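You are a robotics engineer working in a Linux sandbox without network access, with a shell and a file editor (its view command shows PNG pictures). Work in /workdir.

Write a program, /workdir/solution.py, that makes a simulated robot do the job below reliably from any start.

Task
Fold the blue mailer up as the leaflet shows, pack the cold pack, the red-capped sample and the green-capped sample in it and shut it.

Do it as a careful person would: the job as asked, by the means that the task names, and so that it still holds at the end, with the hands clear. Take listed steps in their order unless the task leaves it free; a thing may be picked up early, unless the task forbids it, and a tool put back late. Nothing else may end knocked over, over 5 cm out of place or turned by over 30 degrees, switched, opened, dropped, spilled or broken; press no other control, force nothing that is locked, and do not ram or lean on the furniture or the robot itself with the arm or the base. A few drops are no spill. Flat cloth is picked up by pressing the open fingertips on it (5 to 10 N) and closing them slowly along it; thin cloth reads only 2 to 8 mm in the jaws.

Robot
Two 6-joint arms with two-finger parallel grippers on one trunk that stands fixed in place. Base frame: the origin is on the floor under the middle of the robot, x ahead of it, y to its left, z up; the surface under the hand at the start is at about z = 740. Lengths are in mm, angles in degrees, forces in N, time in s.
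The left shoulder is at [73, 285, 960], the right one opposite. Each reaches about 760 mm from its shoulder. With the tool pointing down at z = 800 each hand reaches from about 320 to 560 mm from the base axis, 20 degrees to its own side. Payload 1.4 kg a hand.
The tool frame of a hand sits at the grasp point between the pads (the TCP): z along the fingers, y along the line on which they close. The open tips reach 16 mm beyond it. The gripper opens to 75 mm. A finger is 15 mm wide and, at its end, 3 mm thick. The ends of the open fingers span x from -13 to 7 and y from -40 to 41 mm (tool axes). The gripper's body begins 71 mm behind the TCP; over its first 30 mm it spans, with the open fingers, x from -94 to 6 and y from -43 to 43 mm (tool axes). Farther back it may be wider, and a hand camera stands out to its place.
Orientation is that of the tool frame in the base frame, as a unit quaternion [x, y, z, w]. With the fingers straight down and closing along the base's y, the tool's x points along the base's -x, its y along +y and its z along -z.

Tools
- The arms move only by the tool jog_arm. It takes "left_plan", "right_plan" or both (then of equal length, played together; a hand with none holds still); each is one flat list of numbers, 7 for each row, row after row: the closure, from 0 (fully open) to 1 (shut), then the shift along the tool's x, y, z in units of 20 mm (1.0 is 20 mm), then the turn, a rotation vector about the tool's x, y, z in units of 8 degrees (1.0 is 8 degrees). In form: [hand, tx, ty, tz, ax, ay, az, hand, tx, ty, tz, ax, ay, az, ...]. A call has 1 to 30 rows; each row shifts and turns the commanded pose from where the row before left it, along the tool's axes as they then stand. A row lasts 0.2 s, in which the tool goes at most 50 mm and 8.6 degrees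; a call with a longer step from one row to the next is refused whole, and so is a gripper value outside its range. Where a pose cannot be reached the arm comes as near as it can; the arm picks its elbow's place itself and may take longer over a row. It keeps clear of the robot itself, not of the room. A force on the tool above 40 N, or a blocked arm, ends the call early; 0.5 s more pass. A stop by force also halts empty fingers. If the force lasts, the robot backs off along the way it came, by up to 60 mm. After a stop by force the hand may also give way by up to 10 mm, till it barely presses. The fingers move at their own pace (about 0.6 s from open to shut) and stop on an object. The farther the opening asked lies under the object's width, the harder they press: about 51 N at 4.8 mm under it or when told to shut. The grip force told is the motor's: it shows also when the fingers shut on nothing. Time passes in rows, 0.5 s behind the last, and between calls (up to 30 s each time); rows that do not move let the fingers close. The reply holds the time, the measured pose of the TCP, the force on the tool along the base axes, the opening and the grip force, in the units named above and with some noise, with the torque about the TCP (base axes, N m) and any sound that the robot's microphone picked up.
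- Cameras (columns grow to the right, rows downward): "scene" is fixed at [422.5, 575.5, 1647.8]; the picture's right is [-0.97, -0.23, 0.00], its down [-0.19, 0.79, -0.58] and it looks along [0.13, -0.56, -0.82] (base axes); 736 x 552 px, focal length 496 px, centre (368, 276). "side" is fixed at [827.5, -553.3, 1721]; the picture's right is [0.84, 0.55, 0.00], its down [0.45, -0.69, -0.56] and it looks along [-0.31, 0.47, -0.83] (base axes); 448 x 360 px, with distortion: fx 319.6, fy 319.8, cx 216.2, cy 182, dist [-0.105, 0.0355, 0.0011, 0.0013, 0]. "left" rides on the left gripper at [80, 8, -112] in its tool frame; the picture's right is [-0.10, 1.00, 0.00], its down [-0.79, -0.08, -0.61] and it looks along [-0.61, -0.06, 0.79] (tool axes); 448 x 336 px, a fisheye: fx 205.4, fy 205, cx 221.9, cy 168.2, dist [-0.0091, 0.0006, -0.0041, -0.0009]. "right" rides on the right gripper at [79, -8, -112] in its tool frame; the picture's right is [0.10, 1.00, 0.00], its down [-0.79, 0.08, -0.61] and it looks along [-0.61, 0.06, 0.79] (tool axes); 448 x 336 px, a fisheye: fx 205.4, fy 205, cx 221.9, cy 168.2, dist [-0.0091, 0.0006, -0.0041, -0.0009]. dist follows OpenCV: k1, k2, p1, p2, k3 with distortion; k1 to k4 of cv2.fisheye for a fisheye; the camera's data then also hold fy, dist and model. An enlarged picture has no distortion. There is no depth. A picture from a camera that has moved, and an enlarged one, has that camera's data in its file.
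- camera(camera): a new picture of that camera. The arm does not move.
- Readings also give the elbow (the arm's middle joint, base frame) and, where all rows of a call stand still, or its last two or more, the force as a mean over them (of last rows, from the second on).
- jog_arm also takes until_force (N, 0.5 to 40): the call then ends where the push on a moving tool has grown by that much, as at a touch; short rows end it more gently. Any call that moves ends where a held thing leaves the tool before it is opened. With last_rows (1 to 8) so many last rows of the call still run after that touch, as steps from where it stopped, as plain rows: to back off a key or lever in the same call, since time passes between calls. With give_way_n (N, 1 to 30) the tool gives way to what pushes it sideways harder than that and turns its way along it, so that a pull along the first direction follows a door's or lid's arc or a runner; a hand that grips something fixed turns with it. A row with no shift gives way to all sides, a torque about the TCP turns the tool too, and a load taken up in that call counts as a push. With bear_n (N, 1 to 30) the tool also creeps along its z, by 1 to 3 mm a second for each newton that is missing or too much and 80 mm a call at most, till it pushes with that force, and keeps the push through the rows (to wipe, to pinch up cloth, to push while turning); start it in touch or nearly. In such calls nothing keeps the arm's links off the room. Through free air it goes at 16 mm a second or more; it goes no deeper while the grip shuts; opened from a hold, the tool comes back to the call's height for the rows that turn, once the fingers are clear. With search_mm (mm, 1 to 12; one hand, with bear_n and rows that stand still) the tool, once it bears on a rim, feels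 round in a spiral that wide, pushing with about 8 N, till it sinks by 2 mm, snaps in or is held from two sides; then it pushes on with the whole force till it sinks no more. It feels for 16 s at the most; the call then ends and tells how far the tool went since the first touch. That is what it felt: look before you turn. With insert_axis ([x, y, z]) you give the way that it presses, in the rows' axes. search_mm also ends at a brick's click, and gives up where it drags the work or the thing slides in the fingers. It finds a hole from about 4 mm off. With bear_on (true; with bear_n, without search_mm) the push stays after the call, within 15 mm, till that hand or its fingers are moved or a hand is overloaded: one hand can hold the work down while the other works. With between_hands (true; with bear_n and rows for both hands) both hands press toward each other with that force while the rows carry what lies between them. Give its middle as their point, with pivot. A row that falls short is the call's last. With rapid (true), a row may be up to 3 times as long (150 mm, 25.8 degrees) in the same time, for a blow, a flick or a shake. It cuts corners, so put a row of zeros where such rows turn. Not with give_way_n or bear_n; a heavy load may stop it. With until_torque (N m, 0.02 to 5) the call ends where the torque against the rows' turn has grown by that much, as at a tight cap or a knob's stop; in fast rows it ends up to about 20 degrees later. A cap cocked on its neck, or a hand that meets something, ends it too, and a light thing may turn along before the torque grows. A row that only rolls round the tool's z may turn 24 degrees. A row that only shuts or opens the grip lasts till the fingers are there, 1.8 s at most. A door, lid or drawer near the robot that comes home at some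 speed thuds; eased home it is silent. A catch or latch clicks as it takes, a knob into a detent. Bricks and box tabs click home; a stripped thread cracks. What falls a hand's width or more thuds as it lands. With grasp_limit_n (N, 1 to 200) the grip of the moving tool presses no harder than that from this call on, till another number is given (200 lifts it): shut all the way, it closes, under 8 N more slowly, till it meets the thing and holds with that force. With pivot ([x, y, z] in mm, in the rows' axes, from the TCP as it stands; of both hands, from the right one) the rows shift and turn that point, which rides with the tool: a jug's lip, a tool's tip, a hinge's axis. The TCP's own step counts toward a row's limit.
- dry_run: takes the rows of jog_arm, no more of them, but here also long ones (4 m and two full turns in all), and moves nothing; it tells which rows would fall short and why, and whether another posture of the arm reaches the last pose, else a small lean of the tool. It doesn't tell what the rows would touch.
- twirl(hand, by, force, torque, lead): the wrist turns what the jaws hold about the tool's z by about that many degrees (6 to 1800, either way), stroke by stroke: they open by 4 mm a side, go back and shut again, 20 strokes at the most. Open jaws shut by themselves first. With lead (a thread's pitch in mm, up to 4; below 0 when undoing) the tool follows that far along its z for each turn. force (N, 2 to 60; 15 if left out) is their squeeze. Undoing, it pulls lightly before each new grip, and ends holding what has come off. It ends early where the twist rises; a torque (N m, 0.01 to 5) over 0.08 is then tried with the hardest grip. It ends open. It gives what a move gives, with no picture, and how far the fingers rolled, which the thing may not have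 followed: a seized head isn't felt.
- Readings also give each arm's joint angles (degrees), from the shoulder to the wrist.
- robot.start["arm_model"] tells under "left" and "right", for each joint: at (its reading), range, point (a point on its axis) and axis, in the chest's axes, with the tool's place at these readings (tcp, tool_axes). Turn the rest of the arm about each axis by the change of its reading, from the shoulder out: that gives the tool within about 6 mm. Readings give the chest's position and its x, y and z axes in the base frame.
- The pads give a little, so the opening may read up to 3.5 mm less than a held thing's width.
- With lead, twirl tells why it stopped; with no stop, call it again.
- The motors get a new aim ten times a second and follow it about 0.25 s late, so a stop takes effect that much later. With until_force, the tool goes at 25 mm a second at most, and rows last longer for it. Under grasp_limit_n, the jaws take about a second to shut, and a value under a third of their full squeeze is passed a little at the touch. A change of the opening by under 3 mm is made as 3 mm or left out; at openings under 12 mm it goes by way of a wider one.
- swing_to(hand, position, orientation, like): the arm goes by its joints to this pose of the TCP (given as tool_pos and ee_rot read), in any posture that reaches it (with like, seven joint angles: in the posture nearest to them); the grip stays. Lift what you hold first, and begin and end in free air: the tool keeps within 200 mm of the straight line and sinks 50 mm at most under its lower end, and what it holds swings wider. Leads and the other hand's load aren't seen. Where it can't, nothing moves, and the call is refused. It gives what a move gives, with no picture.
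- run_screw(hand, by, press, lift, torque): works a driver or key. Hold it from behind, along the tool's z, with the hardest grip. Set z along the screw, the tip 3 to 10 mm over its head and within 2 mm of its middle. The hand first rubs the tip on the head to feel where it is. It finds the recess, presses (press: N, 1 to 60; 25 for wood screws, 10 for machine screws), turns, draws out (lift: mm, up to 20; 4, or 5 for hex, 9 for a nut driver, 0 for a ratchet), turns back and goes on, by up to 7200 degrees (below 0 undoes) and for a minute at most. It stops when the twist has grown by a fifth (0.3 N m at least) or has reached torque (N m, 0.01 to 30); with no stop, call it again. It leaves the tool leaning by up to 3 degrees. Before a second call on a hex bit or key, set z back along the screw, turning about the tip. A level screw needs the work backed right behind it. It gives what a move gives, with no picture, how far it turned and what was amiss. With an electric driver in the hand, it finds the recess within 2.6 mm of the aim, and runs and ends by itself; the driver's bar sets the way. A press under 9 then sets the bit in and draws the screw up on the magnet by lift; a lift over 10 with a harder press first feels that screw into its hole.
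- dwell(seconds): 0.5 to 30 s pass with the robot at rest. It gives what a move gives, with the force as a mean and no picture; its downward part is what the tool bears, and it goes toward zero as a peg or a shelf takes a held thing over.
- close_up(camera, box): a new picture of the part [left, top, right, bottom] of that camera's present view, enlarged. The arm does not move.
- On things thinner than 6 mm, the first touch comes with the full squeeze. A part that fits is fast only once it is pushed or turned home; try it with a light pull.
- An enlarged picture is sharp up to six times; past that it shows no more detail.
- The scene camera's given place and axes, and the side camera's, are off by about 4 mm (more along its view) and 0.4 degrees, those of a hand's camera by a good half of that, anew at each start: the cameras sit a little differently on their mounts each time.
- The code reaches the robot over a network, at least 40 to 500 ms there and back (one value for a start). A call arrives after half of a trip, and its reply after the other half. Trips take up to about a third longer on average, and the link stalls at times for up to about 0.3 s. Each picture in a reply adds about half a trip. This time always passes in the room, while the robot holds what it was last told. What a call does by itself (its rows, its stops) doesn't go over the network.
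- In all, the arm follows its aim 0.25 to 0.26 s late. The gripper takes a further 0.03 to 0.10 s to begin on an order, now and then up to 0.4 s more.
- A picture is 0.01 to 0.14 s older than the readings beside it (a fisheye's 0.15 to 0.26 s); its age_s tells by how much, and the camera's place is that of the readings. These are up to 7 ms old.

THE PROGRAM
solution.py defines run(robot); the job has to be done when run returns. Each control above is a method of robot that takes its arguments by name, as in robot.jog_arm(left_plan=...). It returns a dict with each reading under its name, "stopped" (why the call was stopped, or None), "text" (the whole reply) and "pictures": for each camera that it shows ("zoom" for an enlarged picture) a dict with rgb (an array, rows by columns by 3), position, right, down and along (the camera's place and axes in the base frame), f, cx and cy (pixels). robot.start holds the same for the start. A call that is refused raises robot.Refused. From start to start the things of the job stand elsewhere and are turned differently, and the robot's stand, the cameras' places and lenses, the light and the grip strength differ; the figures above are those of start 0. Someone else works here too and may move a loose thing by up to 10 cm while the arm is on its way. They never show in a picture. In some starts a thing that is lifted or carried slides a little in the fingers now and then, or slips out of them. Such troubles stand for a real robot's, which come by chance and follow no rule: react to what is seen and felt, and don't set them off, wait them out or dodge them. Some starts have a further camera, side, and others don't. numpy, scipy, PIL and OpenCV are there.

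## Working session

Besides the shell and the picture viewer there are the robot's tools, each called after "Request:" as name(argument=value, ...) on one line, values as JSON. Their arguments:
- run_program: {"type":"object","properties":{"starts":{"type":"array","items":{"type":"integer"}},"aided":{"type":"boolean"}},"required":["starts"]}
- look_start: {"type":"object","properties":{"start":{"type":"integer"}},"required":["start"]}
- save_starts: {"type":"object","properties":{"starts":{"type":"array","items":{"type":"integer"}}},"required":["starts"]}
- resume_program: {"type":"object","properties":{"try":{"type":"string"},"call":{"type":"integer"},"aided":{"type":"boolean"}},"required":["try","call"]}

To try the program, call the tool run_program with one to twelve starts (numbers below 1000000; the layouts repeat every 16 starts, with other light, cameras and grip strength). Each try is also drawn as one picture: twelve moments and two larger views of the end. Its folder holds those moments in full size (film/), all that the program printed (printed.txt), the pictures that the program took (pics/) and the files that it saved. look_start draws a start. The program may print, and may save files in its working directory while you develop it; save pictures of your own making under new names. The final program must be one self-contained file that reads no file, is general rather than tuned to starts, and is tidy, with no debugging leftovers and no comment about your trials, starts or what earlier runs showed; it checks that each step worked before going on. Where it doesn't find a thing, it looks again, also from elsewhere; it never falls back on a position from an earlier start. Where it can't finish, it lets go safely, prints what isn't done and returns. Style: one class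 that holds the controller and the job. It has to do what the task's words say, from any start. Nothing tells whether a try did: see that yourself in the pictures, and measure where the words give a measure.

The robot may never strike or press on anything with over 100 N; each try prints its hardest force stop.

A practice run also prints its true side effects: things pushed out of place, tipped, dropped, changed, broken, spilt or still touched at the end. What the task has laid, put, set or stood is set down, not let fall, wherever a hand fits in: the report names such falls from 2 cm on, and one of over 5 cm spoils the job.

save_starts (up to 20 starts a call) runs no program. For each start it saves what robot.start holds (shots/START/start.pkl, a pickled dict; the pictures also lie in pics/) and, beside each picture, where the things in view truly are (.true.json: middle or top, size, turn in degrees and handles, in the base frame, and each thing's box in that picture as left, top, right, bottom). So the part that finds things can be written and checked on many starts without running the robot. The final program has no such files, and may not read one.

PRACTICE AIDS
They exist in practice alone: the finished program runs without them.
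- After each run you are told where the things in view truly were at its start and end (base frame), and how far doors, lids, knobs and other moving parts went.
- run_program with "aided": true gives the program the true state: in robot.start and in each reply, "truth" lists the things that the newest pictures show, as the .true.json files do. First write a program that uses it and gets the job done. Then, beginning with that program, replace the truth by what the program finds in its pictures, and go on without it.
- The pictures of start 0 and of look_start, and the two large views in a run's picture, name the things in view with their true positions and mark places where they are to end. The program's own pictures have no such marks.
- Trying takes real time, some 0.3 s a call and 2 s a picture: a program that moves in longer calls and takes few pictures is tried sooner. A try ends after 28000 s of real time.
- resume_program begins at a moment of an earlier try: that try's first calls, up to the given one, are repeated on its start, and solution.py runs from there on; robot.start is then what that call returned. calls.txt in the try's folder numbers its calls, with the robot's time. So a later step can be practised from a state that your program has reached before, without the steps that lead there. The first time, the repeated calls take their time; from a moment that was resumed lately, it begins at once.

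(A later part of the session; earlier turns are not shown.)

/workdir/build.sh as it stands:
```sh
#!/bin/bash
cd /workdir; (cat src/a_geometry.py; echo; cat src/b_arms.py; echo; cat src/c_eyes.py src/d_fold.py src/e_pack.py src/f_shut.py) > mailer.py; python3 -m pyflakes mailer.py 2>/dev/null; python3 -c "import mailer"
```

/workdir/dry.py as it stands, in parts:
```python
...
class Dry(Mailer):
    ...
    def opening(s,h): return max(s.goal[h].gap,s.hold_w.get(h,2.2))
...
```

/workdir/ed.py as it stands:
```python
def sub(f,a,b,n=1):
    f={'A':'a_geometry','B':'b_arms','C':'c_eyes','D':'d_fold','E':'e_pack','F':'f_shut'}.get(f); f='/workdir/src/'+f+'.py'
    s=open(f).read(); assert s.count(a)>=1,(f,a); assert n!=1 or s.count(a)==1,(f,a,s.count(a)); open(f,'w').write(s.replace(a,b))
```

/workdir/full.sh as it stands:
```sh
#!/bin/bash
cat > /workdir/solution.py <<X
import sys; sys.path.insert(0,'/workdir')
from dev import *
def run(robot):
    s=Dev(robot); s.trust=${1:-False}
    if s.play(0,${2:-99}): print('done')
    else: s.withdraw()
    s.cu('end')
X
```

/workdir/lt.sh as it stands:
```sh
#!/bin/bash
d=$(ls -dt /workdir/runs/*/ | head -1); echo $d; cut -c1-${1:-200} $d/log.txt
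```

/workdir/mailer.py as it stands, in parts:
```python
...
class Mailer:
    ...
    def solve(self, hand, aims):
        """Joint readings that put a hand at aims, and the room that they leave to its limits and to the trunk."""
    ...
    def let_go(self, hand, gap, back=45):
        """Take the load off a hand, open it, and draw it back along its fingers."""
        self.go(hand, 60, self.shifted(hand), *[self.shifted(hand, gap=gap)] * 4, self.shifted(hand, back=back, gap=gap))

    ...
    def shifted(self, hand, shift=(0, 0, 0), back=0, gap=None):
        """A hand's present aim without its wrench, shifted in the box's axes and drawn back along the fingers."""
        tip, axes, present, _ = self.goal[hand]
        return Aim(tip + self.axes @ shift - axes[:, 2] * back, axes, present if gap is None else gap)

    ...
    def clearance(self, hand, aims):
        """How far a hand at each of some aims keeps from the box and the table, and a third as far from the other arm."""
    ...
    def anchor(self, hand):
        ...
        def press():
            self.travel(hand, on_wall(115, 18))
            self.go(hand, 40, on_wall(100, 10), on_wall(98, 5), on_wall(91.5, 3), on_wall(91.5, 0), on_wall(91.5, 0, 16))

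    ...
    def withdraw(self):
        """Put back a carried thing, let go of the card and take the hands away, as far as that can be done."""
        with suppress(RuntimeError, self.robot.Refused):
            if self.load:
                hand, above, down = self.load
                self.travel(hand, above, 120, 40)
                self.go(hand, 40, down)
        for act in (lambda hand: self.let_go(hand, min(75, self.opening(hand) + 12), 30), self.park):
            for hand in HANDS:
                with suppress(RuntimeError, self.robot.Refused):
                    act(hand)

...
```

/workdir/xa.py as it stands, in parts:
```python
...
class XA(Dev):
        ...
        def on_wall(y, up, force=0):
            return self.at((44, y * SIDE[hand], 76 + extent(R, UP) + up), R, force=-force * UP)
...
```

Request:
resume_program(try="103_start213", call=465, aided=true)

```text
start 213: the program ran to its end; ended at 979 s after 16 calls; force stops 0; side effects: lab box lid is still touched; lab box left roll is still touched; picture: runs/111_start213/film.png
truly, at the start (base frame, mm): blue mailer middle [388.0, -52.0, 741.0], turned -95.0 degrees; cold pack middle [427.0, 362.0, 748.0], turned -68.0 degrees; blue mailer inside top [392.0, -52.0, 743.0], turned -95.0 degrees; red-capped sample middle [342.0, -449.0, 748.0], turned -66.0 degrees; green-capped sample middle [481.0, -410.0, 748.0], turned -57.0 degrees; blue mailer right inner wall middle [368.0, -265.0, 741.0], turned to 0.0 degrees (shut 90.0, open 0.0); blue mailer left front ear middle [303.0, 79.0, 741.0], turned to -0.0 degrees (shut 90.0, open 0.0); blue mailer front wall middle [291.0, -43.0, 741.0], turned to 0.0 degrees (shut 90.0, open 0.0); blue mailer right wall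 top middle [372.0, -226.0, 741.0], turned to 0.0 degrees (shut 90.0, open 0.0); blue mailer right outer wall middle [375.0, -186.0, 741.0], turned to 0.0 degrees (shut 90.0, open 0.0); blue mailer right front ear middle [280.0, -165.0, 741.0], turned to -0.0 degrees (shut 90.0, open 0.0); blue mailer left outer wall middle [401.0, 82.0, 741.0], turned to 0.0 degrees (shut 90.0, open 0.0); blue mailer left wall top middle [404.0, 122.0, 741.0], turned to 0.0 degrees (shut 90.0, open 0.0); blue mailer right back ear middle [473.0, -183.0, 741.0], turned to 0.0 degrees (shut 90.0, open 0.0); blue mailer left inner wall middle [408.0, 161.0, 741.0], turned to 0.0 degrees (shut 90.0, open 0.0); blue mailer left back ear middle [496.0, 61.0, 741.0], turned to 0.0 degrees (shut 90.0, open 0.0)
truly, at the end (base frame, mm): blue mailer middle [447.0, 6.0, 746.0], turned -89.0 degrees; cold pack middle [442.0, 59.0, 758.0], turned 1.0 degrees; red-capped sample middle [447.0, -54.0, 753.0], turned 6.0 degrees; green-capped sample middle [445.0, 1.0, 756.0], turned 1.0 degrees; blue mailer left wall top middle [445.0, 98.0, 823.0], turned to 87.9 degrees (shut 90.0, open 0.0); blue mailer tuck flap middle [388.0, 3.0, 795.0], turned to 94.6 degrees (shut 90.0, open 0.0); blue mailer front wall middle [385.0, 3.0, 782.0], turned to 89.1 degrees (shut 90.0, open 0.0); blue mailer left lid wing middle [443.0, 91.0, 800.0], turned to 89.1 degrees (shut 90.0, open 0.0); blue mailer left outer wall middle [445.0, 103.0, 787.0], turned to 89.6 degrees (shut 90.0, open 0.0); blue mailer left inner wall middle [445.0, 96.0, 787.0], turned to 91.6 degrees (shut 90.0, open 0.0); blue mailer lid middle [447.0, 3.0, 823.0], turned to 84.7 degrees (shut 90.0, open 0.0); blue mailer left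 front ear middle [410.0, 99.0, 786.0], turned to 89.5 degrees (shut 90.0, open 0.0); blue mailer back wall middle [508.0, 6.0, 782.0], turned to 91.0 degrees (shut 90.0, open 0.0); blue mailer right front ear middle [415.0, -91.0, 777.0], turned to 89.5 degrees (shut 90.0, open 0.0); blue mailer right lid wing middle [447.0, -83.0, 792.0], turned to 89.1 degrees (shut 90.0, open 0.0); blue mailer right wall top middle [449.0, -92.0, 814.0], turned to 91.2 degrees (shut 90.0, open 0.0)
truly, parts that move: blue mailer right inner wall turns from 90 (shut) to 0 (open) degrees: 0 at the start, 0 to 88.2 on the way, 88.2 at the end; blue mailer left front ear turns from 90 (shut) to 0 (open) degrees: -0 at the start, -0 to 89.5 on the way, 89.5 at the end; blue mailer front wall turns from 90 (shut) to 0 (open) degrees: 0 at the start, 0 to 89.6 on the way, 89.1 at the end; blue mailer right wall top turns from 90 (shut) to 0 (open) degrees: 0 at the start, 0 to 91.4 on the way, 91.2 at the end; blue mailer right outer wall turns from 90 (shut) to 0 (open) degrees: 0 at the start, 0 to 89.6 on the way, 89.6 at the end; blue mailer right front ear turns from 90 (shut) to 0 (open) degrees: -0 at the start, -0 to 89.5 on the way, 89.5 at the end; blue mailer left outer wall turns from 90 (shut) to 0 (open) degrees: 0 at the start, 0 to 90.3 on the way, 89.6 at the end; blue mailer left wall top turns from 90 (shut) to 0 (open) degrees: 0 at the start, 0 to 89.4 on the way, 87.9 at the end
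FAIL 11 stop
```

```bash
cd /workdir; ./lt.sh | tail -15
```

```text
950 steer/travel l[43 113 93] e[-1 -2 -3] g0
954 shut/steer l[41 90 75] e[-3 1 -4] g0 F[0 0 -16] lt=89
957 steer/travel r[-42 47 201] e[-3 -3 -3] g75
958 shut/steer r[-29 48 172] e[-1 -2 -1] g75
960 shut/steer r[-27 48 161] e[-2 -2 -3] g75 F[1 0 -1] l[41 89 75] e[-3 0 -4] g0 F[-0 0 -16] tuck=69
962 shut/steer r[-21 47 148] e[-1 -3 -4] g75 F[2 -0 -3] l[40 89 74] e[-4 -0 -5] g0 F[-2 0 -16] lid=46 tuck=88
964 shut/steer r[-14 46 143] e[0 -4 -4] g75 F[4 -0 -2] l[39 89 73] e[-5 -0 -5] g0 F[-3 -0 -16] tuck=103
965 shut/steer r[-8 44 143] e[7 -6 2] g60 F[5 0 -2] l[39 89 73] e[-5 -0 -5] g0 F[-4 0 -16] B=89 tuck=117
967 shut/steer r[-11 44 141] e[13 -6 5] g39 F[5 0 -2] l[39 89 73] e[-5 -0 -5] g0 F[-4 0 -16] lid=42 tuck=121
969 shut/steer r[-27 43 123] e[2 -7 -6] g39 F[3 0 -3] l[38 88 72] e[-6 -1 -6] g0 F[-3 -0 -16] lid=54 tuck=116
970 shut/steer r[-33 43 111] e[2 -7 -4] g39 F[4 -0 -3] l[38 88 73] e[-6 -1 -6] g0 F[-3 -0 -16] lid=61
972 shut/steer r[-37 43 99] e[2 -7 -2] g39 F[4 -0 -3] l[38 89 73] e[-6 -0 -6] g0 F[-3 -0 -16] lid=68
976 shut/steer r[-73 43 81] e[-7 -7 -8] g72 F[-1 0 -4] l[40 90 72] e[-4 1 -6] g0 F[1 -0 -16] B=91 lid=81 tuck=97
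979 shut/steer l[39 112 84] e[-5 -2 -14] g0 lid=85 tuck=95 rw=89 box[447 6 746 1 3] col[442 59 758 1 3] red[447 -54 753 6 3] gre[445 1 756 1 3]
979 FAIL 11 RuntimeError('stop') [('shut_lid', 1466), ('until', 850), ('shut', 1458), ('steer', 1454), ('park', 10)]
```

```bash
cd /workdir; cat src/e_pack.py
```

```text
    # Packing

    @staticmethod
    def match(view, name, middle, reach, boxed=False):
        """How well a view shows a thing's shape, colour and lettering within a reach of a place, and the thing's middle
        and yaw there. The view is mapped at three heights, since the thing's outline holds at all of them."""
        steps = np.arange(-reach - 60, reach + 61, 2.)
        grid = np.concatenate(np.stack(np.broadcast_arrays(steps, steps[:, None], vec(5, 11, 17)[:, None, None]), -1)) + middle
        pixels = project(view["lens"], (grid - view["eye"]) @ view["frame"])
        free, light = sample(view["free"], pixels), np.log(sample(view["colour"], pixels) + 5)
        bare = (free > .9) & (sample(view["blue"], pixels) < .1)
        if bare.sum() < 1500:
            return 0, middle, 0
        red, green, blue = (light - np.median(light[bare], 0)).transpose(2, 0, 1)
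        card = np.float32((blue - red > .5) & (blue - green > .15) & (red < -.3))
        usable = free * (1 - cv2.morphologyEx(card, cv2.MORPH_OPEN, np.ones((4, 4) if name == PACK else (1, 1))))
        odd = np.min(np.split(np.clip(np.maximum(blue - red, abs(green - red) * 1.3) / .2, boxed, 1) * usable, 3), 0)
        ink = {PACK: blue - (red + green) / 2 - .2, RED: red - green - .08, GREEN: green - np.maximum(red, blue - .2) - .08}[name]
        ink = np.min(np.split(np.clip(ink / .2, 0, 1) * usable, 3)[2 if name == PACK else 1:], 0)
        top = np.split((red + green) / 2, 3)[2]
        dark = np.minimum(cv2.morphologyEx(top, cv2.MORPH_BLACKHAT, np.ones((7, 7) if name == PACK else (5, 5))), .6) * np.split(free, 3)[2]

        def placed(yaw):
            shape, mark, label, letters = stencils(name, yaw)
            outline, colour, mean, square, words = (np.maximum(cv2.matchTemplate(image, weights, cv2.TM_CCORR), 0) for image, weights in (
                (odd, shape), (ink, mark), (dark, label), (dark ** 2, label), (dark, letters)))
            colour, legible = np.sqrt(np.minimum(colour / .55, 1)), words ** 2 / (square - mean ** 2 + .001)
            scores = np.sqrt(.6 * outline * colour + legible * (1 if name == PACK else colour))
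            _, score, _, (column, row) = cv2.minMaxLoc(scores)
            return score, vec(middle[0] + steps[column + 30], middle[1] + steps[row + 30], middle[2]), yaw

        yaw = max(map(placed, range(0, 360, 6)), key=itemgetter(0))[2]
        return max(map(placed, range(yaw - 5, yaw + 6)), key=itemgetter(0))

    def find(self, name):
        """Look for a thing on the table: where it was last seen, else beside the mailer, from several places."""
        hand = CARRIER[name]
        spots = [self.centre + self.axes @ vec(x, y * SIDE[hand], 0) for x, y in ((20, 370), (-20, 230), (150, 330), (40, 480), (-60, 330))]
        for spot in ([self.things[name][0]] if name in self.things else []) + spots:
            viewpoint = self.eased(hand, Aim(spot + (25, 0, 140), DOWN, 75))
            if self.room(hand, viewpoint) > 2:
                self.travel(hand, viewpoint)
                score, *place = self.match(self.view(hand), name, spot, 170)
                if score > SEEN:
                    self.things[name] = place
                    return
        raise RuntimeError(f"the {name} is not found")

    def survey(self):
        self.until(lambda: self.calibrated, self.calibrate, "the cameras do not agree on the flat mailer")
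        for name in SIZES:
            self.find(name)

    def draw_in(self, name):
        """Press shut fingertips on a thing that lies beyond grasping, and draw it toward the middle of the arm's reach."""
        hand, (centre, yaw) = CARRIER[name], self.things[name]
        way = unit(vec(400, 340 * SIDE[hand], TABLE) - centre)
        top, pull = centre + UP * (SIZES[name][2] + 3), np.r_[2.5 * way - 6 * UP, 0, 0, 0]
        axes = self.eased(hand, Aim(top, DOWN)).axes
        self.travel(hand, Aim(top + 20 * UP, axes))
        self.go(hand, 40, Aim(top, axes), Aim(top, axes, 0, pull), Aim(top + 80 * way, axes, 0, pull))
        self.lift_off(hand, 30)
        self.things[name] = centre + 80 * way, yaw

    def pick(self, name):
        """Take a thing by its long sides, after a last look from just above it. Where the trunk is in the way of the
        carrying posture, the thing is only turned on the spot."""
        hand, width = CARRIER[name], SIZES[name][1]

        def grasp(way, height, gap=0):
            Q = about(Z, way[0])
            return Aim(self.things[name][0] + Q @ GRIP + UP * height, Q @ about(Y, -way[1]) @ DOWN, gap)

        def best_way():
            ways = [(self.things[name][1] + more, pitch) for more in (0, 180) for pitch in (CARRY_PITCH, 0, -12, -24)]
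            rooms = [self.room(hand, grasp(way, 0), grasp(way, 50)) for way in ways]
            return max(zip(ways, rooms), key=lambda pair: (pair[1] > 4 and pair[0][1] == CARRY_PITCH, pair[1]))[0]

        self.find(name)
        for lean, height in ((0, 50), (0, 80), (-12, 60), (0, 50)):
            heading, pitch = best_way()
            self.travel(hand, self.eased(hand, grasp((heading, min(pitch, lean)), height, 75)))
            known = self.things[name][0]
            score, *place = self.match(self.view(hand), name, known, 110)
            if score > SEEN:
                self.things[name] = place
                if norm(place[0] - known) < 12:
                    break
        else:
            return
        way, gap = best_way(), min(75, width + 20)
        across = max((90, 270), key=lambda heading: self.room(hand, grasp((heading, way[1]), 0), grasp((heading, CARRY_PITCH), 0)))
        ways = [way] if way[1] == CARRY_PITCH else [way, (across, way[1]), (across, CARRY_PITCH)]
        if self.room(hand, *(grasp(way, height) for way in ways for height in (0, 36))) < 2:
            return self.draw_in(name)
        self.travel(hand, grasp(way, 30, gap), 100)
        self.go(hand, 40, grasp(way, 0, gap))
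        self.go(hand, 40, grasp(way, 0), grip=20)
        self.wait(.6)
        if abs(self.opening(hand) - width) < 6 and way[1] == CARRY_PITCH:
            self.load = hand, grasp(way, 36), grasp(way, 0)
            return self.go(hand, 80, grasp(way, 36))
        if abs(self.opening(hand) - width) < 6:
            self.go(hand, 60, grasp(way, 3), *self.leg(hand, grasp(way, 3), grasp(ways[1], 3)), grasp(ways[1], 0))
        self.let_go(hand, gap)

    def put(self, name, y, tilt):
        """Carry the held thing low to the box, over its wall and down onto its floor, and let go of it there."""
        hand, width = CARRIER[name], SIZES[name][1]

        def holding(y, height, lean=0, gap=0):
            Q = about(X, lean)
            return self.at(vec(3, y, 3 + height + width / 2 * abs(Q[2, 1])) + Q @ GRIP, Q @ about(Y, -CARRY_PITCH) @ DOWN, gap)

        beside, over = 165 * SIDE[hand], y * .65
        self.go(hand, 120, *self.leg(hand, self.goal[hand], holding(beside, 36)))
        self.look(free=OTHER[hand])
        for speed, aims in ((120, [holding(beside, 92)]), (120, [holding(over, 92)]), (80, [holding(over, 26)]),
                            (40, [holding(y, 20, tilt), holding(y, 0, tilt)])):
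            if abs(self.opening(hand) - width) > 6:
                self.load = None
                return
            self.go(hand, speed, *aims)
        gap = self.opening(hand) + 5
        self.go(hand, 40, holding(y, 0, tilt, gap))
        self.wait(.5)
        self.load = None
        self.go(hand, 60, holding(y - tilt * .3, 20, tilt, gap))
        self.go(hand, 150, holding(over, 50, 0, gap), holding(over, 100, 0, gap))

    def in_box(self, name):
        """Where across the box a thing lies in it; None if neither of two views from above shows it there."""
        hand, side = CARRIER[name], SIDE[CARRIER[name]]
        for place, rise in (((-15, 100 * side, 120), 70), ((-25, 50 * side, 130), 85)):
            self.travel(hand, self.eased(hand, self.at(place, side_tool(side, rise, 60))))
            score, centre, _ = self.match(self.view(hand), name, self.centre + 3 * UP, 70, True)
            x, y, _ = (centre - self.centre) @ self.axes
            if score > SEEN and abs(x) < 40 and abs(y) < 70:
                return y

    def pack(self):
        """Lay the three things side by side, the outer ones first."""
        def stow(name):
            self.inspect(OTHER[CARRIER[name]], {})
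            self.pick(name)
            if self.load:
                y = {PACK: 54, RED: -57}.get(name) or (self.packed[PACK] - 26 + self.packed[RED] + 23) / 2
                self.put(name, y, {PACK: 12, RED: -12, GREEN: 0}[name])
                self.packed[name] = self.in_box(name)

        for name in SIZES:
            self.until(lambda: self.packed.get(name) is not None, partial(stow, name), f"the {name} does not get into the box", 7)
        self.park(HANDS[0])
        self.inspect(HANDS[1], {"lid": (-9, 0, 9)})
```

```bash
cd /workdir; cat src/c_eyes.py
```

```text
    # Seeing the mailer

    def camera_pose(self, hand, tip, axes, errors=None):
        e, (place, frame) = self.errors[hand] if errors is None else errors, self.mount[hand]
        return tip + apply(axes, place + e[12:15]), axes @ turn(e[15:18]) @ frame

    def view(self, hand):
        """A picture from a hand's camera, with its true pose, its blue parts, and the parts that the arms leave free."""
        picture = self.robot.camera(camera=hand)["pictures"][hand]
        eye, frame = self.camera_pose(hand, *self.pose(hand))
        colour = cv2.GaussianBlur(picture["rgb"].astype(np.float32), (0, 0), .6)
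        free = np.zeros(colour.shape[:2], np.float32)
        cv2.circle(free, (round(picture["cx"]), round(picture["cy"])), round(picture["f"] * 1.04), 1, -1)
        for arm in HANDS:
            (middles,), radii = self.balls(arm, [Aim(*self.pose(arm), self.opening(arm))], arm != hand)
            seen = (middles - eye) @ frame
            sizes = picture["f"] * (radii + (4 if arm == hand else 7)) / norm(seen, axis=1)
            for pixel, size in zip(project(picture, seen)[seen[:, 2] > 15], sizes[seen[:, 2] > 15]):
                cv2.circle(free, tuple(pixel.round().astype(int).tolist()), round(size), 0, -1)
        blueness = np.log((colour[..., 2] + 5) / (colour[..., 0] + 5))
        return dict(lens=picture, eye=eye, frame=frame, colour=colour, red=colour[..., 0].copy(), free=free,
                    blue=np.clip((blueness - .12) / .25, 0, 1), slack=1 + norm(self.goal[hand].wrench[:3]) / 4)

    def showing(self, view, folds, slant=0):
        """The rim points that a view should show: which, where on the card, at what pixels, facing which way in the
        picture, and whether as a pale cut edge before other card rather than as the outline against the table."""
        turns, shifts = folded(folds)
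        eye, frame = (view["eye"] - self.centre) @ self.axes, self.axes.T @ view["frame"]
        R = turns[RIM_PANEL]
        point, out, normal = apply(R, RIM_POINT) + shifts[RIM_PANEL], apply(R, RIM_OUT), R[..., 2]
        distance, ray = norm(point - eye, axis=1), unit(point - eye)
        across = unit(np.cross(np.cross(out, normal), ray))
        across *= np.sign(dot(across, out))[:, None]
        lift, step = 1.5 * np.sign(dot(normal, across)), across * (4 * distance / view["lens"]["f"])[:, None]
        corner = point + normal * lift[:, None]
        own, inside, outside = (first_hit(eye, p, turns, shifts) for p in (point - 2 * out, corner - 3 * across - step, corner + step))
        line = np.isfinite(outside)
        shown = (own > 1 - 2.5 / distance) & np.isfinite(inside)
        shown &= np.where(line, RIM_CUT & (dot(out, ray) < -.3), abs(dot(normal, ray)) >= slant)
        lift[line] = 0
        pixel, along, beyond = (project(view["lens"], (point + normal * lift[:, None] + way - eye) @ frame)
                                for way in (0, np.cross(out, normal), across))
        facing = unit((along - pixel)[:, ::-1] * (1, -1))
        facing *= np.sign(dot(facing, beyond - pixel))[:, None]
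        shown &= sample(view["free"], pixel[None])[0] > .9
        return RIM_PANEL[shown], (RIM_POINT + UP * lift[:, None])[shown], pixel[shown], facing[shown], line[shown]

    @staticmethod
    def strengths(view, pixel, facing, line, width):
        """How strongly the picture shows each expected rim at offsets across it, and these offsets."""
        offsets = np.arange(-width - 4, width + 4.1, .5)
        if not len(pixel):
            return np.zeros((0, len(offsets) - 16)), offsets[8:-8]
        strip = pixel[:, None] + offsets[:, None] * facing[:, None]
        red, blue, free = (sample(view[name], strip) for name in ("red", "blue", "free"))

        def moved(values, pixels):
            return values[:, 8 + int(2 * pixels):len(offsets) - 8 + int(2 * pixels)]

        step = (moved(red, .5) - moved(red, -.5)) / (moved(red, 3) + 10) * (1 - moved(blue, 3))
        step *= moved(red, 3) > 1.5 * moved(red, -4)
        ridge = (moved(red, 0) - np.maximum(moved(red, -3), moved(red, 3))) / (moved(red, 0) + 10) * moved(blue, 4) * .6
        return np.where(line[:, None], ridge, step) * moved(blue, -4) * moved(free, 0), offsets[8:-8]

    def support(self, views, folds, width=1.5, slant=0):
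        """How many rim points the views bear out, and how many they should show; crowded points count for less."""
        found = expected = 0
        for view in views:
            _, _, pixel, facing, line = self.showing(view, folds, slant)
            strength = self.strengths(view, pixel, facing, line, width)[0].max(1)
            weight = 1 / np.exp(-(norm(pixel[:, None] - pixel, axis=2) / 3) ** 2).sum(1)
            found, expected = found + weight @ np.clip(strength / .12, 0, 1), expected + weight.sum()
        return found, expected

    def fit(self, views, widths, spread, roam=15):
        """Fit the box's place, the folds named in spread, and each camera's small errors to the rims in the views."""
        names, count = list(spread), 3 + len(spread)
        scale = np.r_[roam, roam, roam / 3, [spread[name] for name in names],
                      *(view["slack"] * vec(1, 1, 1, .25, .25, .25) for view in views)]
        x, start = np.zeros(len(scale)), (self.centre, self.yaw, dict(self.folds), [(v["eye"], v["frame"]) for v in views])

        def assume(values):
            self.centre, self.yaw = start[0] + (*values[:2], 0), start[1] + values[2]
            self.folds = {**start[2], **{name: start[2][name] + values[3 + i] for i, name in enumerate(names)}}
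            for view, (eye, frame), error in zip(views, start[3], values[count:].reshape(-1, 6)):
                view["eye"], view["frame"] = eye + error[:3], turn(error[3:]) @ frame

        def misses(values):
            assume(values)
            turns, shifts = folded(self.folds)
            parts = []
            for view, (panel, point, target, facing) in zip(views, matches):
                place = self.centre + (apply(turns[panel], point) + shifts[panel]) @ self.axes.T
                parts.append(dot(target - project(view["lens"], (place - view["eye"]) @ view["frame"]), facing))
            return np.concatenate(parts)

        for width in widths:
            matches = []
            for view in views:
                panel, point, pixel, facing, line = self.showing(view, self.folds)
                strength, offsets = self.strengths(view, pixel, facing, line, width)
                peak = offsets[np.argmax(strength * (1 - .4 * abs(offsets) / width), 1)]
                weight = np.maximum(strength, 1e-6) ** 2 * (abs(offsets - peak[:, None]) < 1.6)
                target, good = pixel + facing * (weight @ offsets / weight.sum(1))[:, None], strength.max(1) > .07
                matches.append((panel[good], point[good], target[good], facing[good]))
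            miss = misses(x)
            slopes = np.array([(miss - misses(x + nudge)) / .02 for nudge in np.eye(len(x)) * .02]).T
            for _ in range(3):
                miss = misses(x)
                weighted = slopes.T / (1 + (miss / (.3 + width / 4)) ** 2) ** 2 / (1 + width / 4)
                x = x + np.linalg.solve(weighted @ slopes + np.diag(scale ** -2.), weighted @ miss - x / scale ** 2)
            assume(x)

    def search(self, views, reach, turning):
        """Put the box where, within a reach and a turn of where it was, the most of it falls on blue in the views."""
        turns, shifts = folded(self.folds)
        card = (apply(turns[FACE_PANEL], FACE_POINT) + shifts[FACE_PANEL])[::9]
        for reach, turning in ((reach, turning), (reach / 7, turning / 3)):
            steps = np.linspace(-reach, reach, 21)
            centres, best = self.centre + np.array([(x, y, 0) for x in steps for y in steps]), (-np.inf,)
            for yaw in self.yaw + np.linspace(-turning, turning, 9):
                places = centres[:, None] + card @ about(Z, yaw).T
                score = sum(sample((view["blue"] - .6) * view["free"], project(view["lens"], (places - view["eye"]) @ view["frame"]))
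                            for view in views).sum(1)
                best = max(best, (score.max(), tuple(centres[score.argmax()]), yaw))
            self.centre, self.yaw = vec(*best[1]), best[2]

    def track(self, views, ranges):
        """Fit the box to views, trying each fold in ranges over its range; tells what share of the rims then agree."""
        def agreement(name, angle):
            found, expected = self.support(views, {**self.folds, name: angle}, 2)
            return found - .45 * expected - .04 * abs(angle - ranges[name][1])

        self.fit(views, (12, 6, 3), {})
        for widths in ((5, 3), (3, 2)):
            for name, (least, _, most) in ranges.items():
                self.folds[name] = max([self.folds[name], *range(round(least), round(most) + 1, 3)], key=partial(agreement, name))
            self.fit(views, widths, {name: 6 if name in ranges else 2 for name, angle in self.folds.items() if angle or name in ranges})
        found, expected = self.support(views, self.folds, slant=.15)
        return found / (expected + 6)

    def sees(self, ranges):
        """Find the box's place and folds anew with both hands' cameras, searching round about if it is not where it was."""
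        views, known, fits = [self.view(hand) for hand in HANDS], (self.centre, self.yaw, self.folds), []
        for reach in (0, 30, 70, 140):
            self.centre, self.yaw, self.folds = *known[:2], dict(known[2])
            if reach:
                self.search(views, reach, reach / 4)
            share = self.track([dict(view) for view in views], ranges)
            fits.append((share - .04 * bool(reach), (self.centre, self.yaw, self.folds)))
            if share > .72:
                break
        share, (self.centre, self.yaw, self.folds) = max(fits + [(.4, known)], key=itemgetter(0))
        return share > .4

    def look(self, ranges=None, free=None):
        """See the box, if need be in a second look, for which a free hand goes elsewhere."""
        if not self.sees(ranges or {}):
            if free:
                self.park(free, LOOKOUT)
            if not self.sees(ranges or {}):
                raise RuntimeError("the mailer does not look as it should")

    def inspect(self, hand, ranges):
        """Take a hand away and look at the folds that it worked on, each given as least, expected and most."""
        self.folds.update({name: expected for name, (_, expected, _) in ranges.items()})
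        self.park(hand)
        self.look(ranges, hand)

    def approach(self, hands, make):
        """Take hands to aims that depend on the box's place, and follow the box if it has been moved meanwhile."""
        for _ in range(4):
            centre = self.centre
            for hand in hands:
                self.travel(hand, make(hand))
            if not self.sees({}):
                self.inspect(hands[0], {})
            elif norm(self.centre - centre) < 8:
                return
        raise RuntimeError("the mailer does not stay in its place")

    def take(self, hands, make, gap, grip=30):
        """Pinch card at aims that depend on the box's place, coming along the fingers; after a miss, look and try again."""
        def opened(hand, back=0):
            tip, axes, _, _ = make(hand)
            return Aim(tip - axes[:, 2] * back, axes, gap)

        for _ in range(3):
            self.approach(hands, lambda hand: self.eased(hand, opened(hand, 45)))
            self.move(70, {hand: [opened(hand)] for hand in hands})
            if self.pinch({hand: make(hand) for hand in hands}, grip):
                return
            for hand in hands:
                self.let_go(hand, gap)
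        raise RuntimeError("the fingers miss the card")

    def calibrate(self):
        """Find the flat blank, and learn each arm's errors and friction from views of it in many postures."""
        self.search([self.view(hand) for hand in HANDS], 220, 24)
        for hand in sorted(HANDS, key=lambda hand: -abs(self.goal[hand].tip[1])):
            self.park(hand)
        views, lags = {hand: [] for hand in HANDS}, {hand: [] for hand in HANDS}
        for hand in HANDS:
            side = SIDE[hand]
            for x, y, z, rise, roll, pitch in POSTURES:
                def posture(more):
                    return [self.at((x + more, y * side, z), side_tool(side, rise, roll, pitch + more / 2), 75)]

                aim, = posture(self.easiest(hand, posture, range(0, 80, 16)))
                if self.room(hand, aim) < 5:
                    continue
                self.travel(hand, aim)
                lags[hand].append((self.slip[hand], inverse(hand, *self.command[hand])[0] - self.angles(hand)))
                view = {**self.view(hand), "slack": 20}
                self.fit([view], (30, 30, 22, 14, 8, 4, 3, 3)[3 * (len(views[hand]) > 3):], {}, roam=.01)
                found, expected = self.support([view], self.folds)
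                if found > max(40, .55 * expected):
                    views[hand].append((self.angles(hand), self.slip[hand], (view["eye"] - self.centre) @ self.axes,
                                        self.axes.T @ view["frame"]))
                    if len(views[hand]) in (1, 4):
                        self.learn_errors(views)
            self.park(hand)
            if len(views[hand]) < 7 or self.learn_errors(views) > 2.5:
                self.errors = {hand: USUAL_ERRORS.copy() for hand in HANDS}
                return
            slips, lag = map(np.array, zip(*lags[hand]))
            for joint, usual in enumerate(USUAL_FRICTION):
                terms = np.r_[np.c_[slips[:, joint], np.ones(len(slips))], np.eye(2)]
                self.friction[hand][joint], self.droop[hand][joint] = np.linalg.lstsq(terms, np.r_[lag[:, joint], usual, 0], rcond=None)[0]
        self.calibrated = True

    def learn_errors(self, views):
        """Fit both arms' errors and the blank's place to the cameras' poses as seen from the blank."""
        data = {hand: tuple(map(np.array, zip(*found))) for hand, found in views.items() if found}

        def misses(x):
            axes, parts = about(Z, x[2]), [(x[3:].reshape(2, -1) - USUAL_ERRORS) / ERROR_SPREAD]
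            for hand, errors in zip(HANDS, x[3:].reshape(2, -1)):
                if hand in data:
                    q, slip, eyes, frames = data[hand]
                    eye, frame = self.camera_pose(hand, *self.model(hand, q, slip, errors), errors)
                    swing = turn_of(axes @ frames @ frame.transpose(0, 2, 1))
                    shift = eyes @ axes.T + (*x[:2], TABLE) - eye + np.cross(np.radians(swing), frame[..., 2] * 150)
                    parts += [shift / .6, swing / .15]
            return np.concatenate([part.ravel() for part in parts])

        x = least_squares(misses, np.r_[self.centre[:2], self.yaw, *self.errors.values()], loss="soft_l1", f_scale=2,
                          x_scale=np.r_[5, 5, 1, ERROR_SPREAD, ERROR_SPREAD], ftol=1e-5, max_nfev=40).x
        self.centre, self.yaw, self.errors = vec(*x[:2], TABLE), x[2], dict(zip(HANDS, x[3:].reshape(2, -1)))
        for hand in HANDS:
            self.goal[hand] = Aim(*self.model(hand, self.wanted[hand], np.zeros(6)), self.goal[hand].gap)
        return np.sqrt(np.mean(misses(x)[2 * len(USUAL_ERRORS):] ** 2))
```

```bash
cd /workdir; python3 - <<'E'
from ed import sub
sub('F','on_wall(91.5, 0, 16))','on_wall(91.5, 0, 12))')
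sub('F','''        with suppress(RuntimeError, self.robot.Refused):
            if self.load:''','''        def release(hand):
            gap, backs = min(75, self.opening(hand) + 16), range(0, 121, 15)
            aims = [self.shifted(hand, back=back, gap=gap) for back in backs]
            self.let_go(hand, gap, backs[np.minimum(np.minimum(self.clearance(hand, aims), 8), 9 * self.solve(hand, aims)[1]).argmax()])

        with suppress(RuntimeError, self.robot.Refused):
            if self.load:''')
sub('F','''        for act in (lambda hand: self.let_go(hand, min(75, self.opening(hand) + 12), 30), self.park):''','''        for act in (release, self.park):''')
E
./build.sh; ./full.sh; python3 dry.py 6 2>&1 | grep -c . ; python3 dry.py 6 2>&1 | grep FAIL
```

```text
1
```

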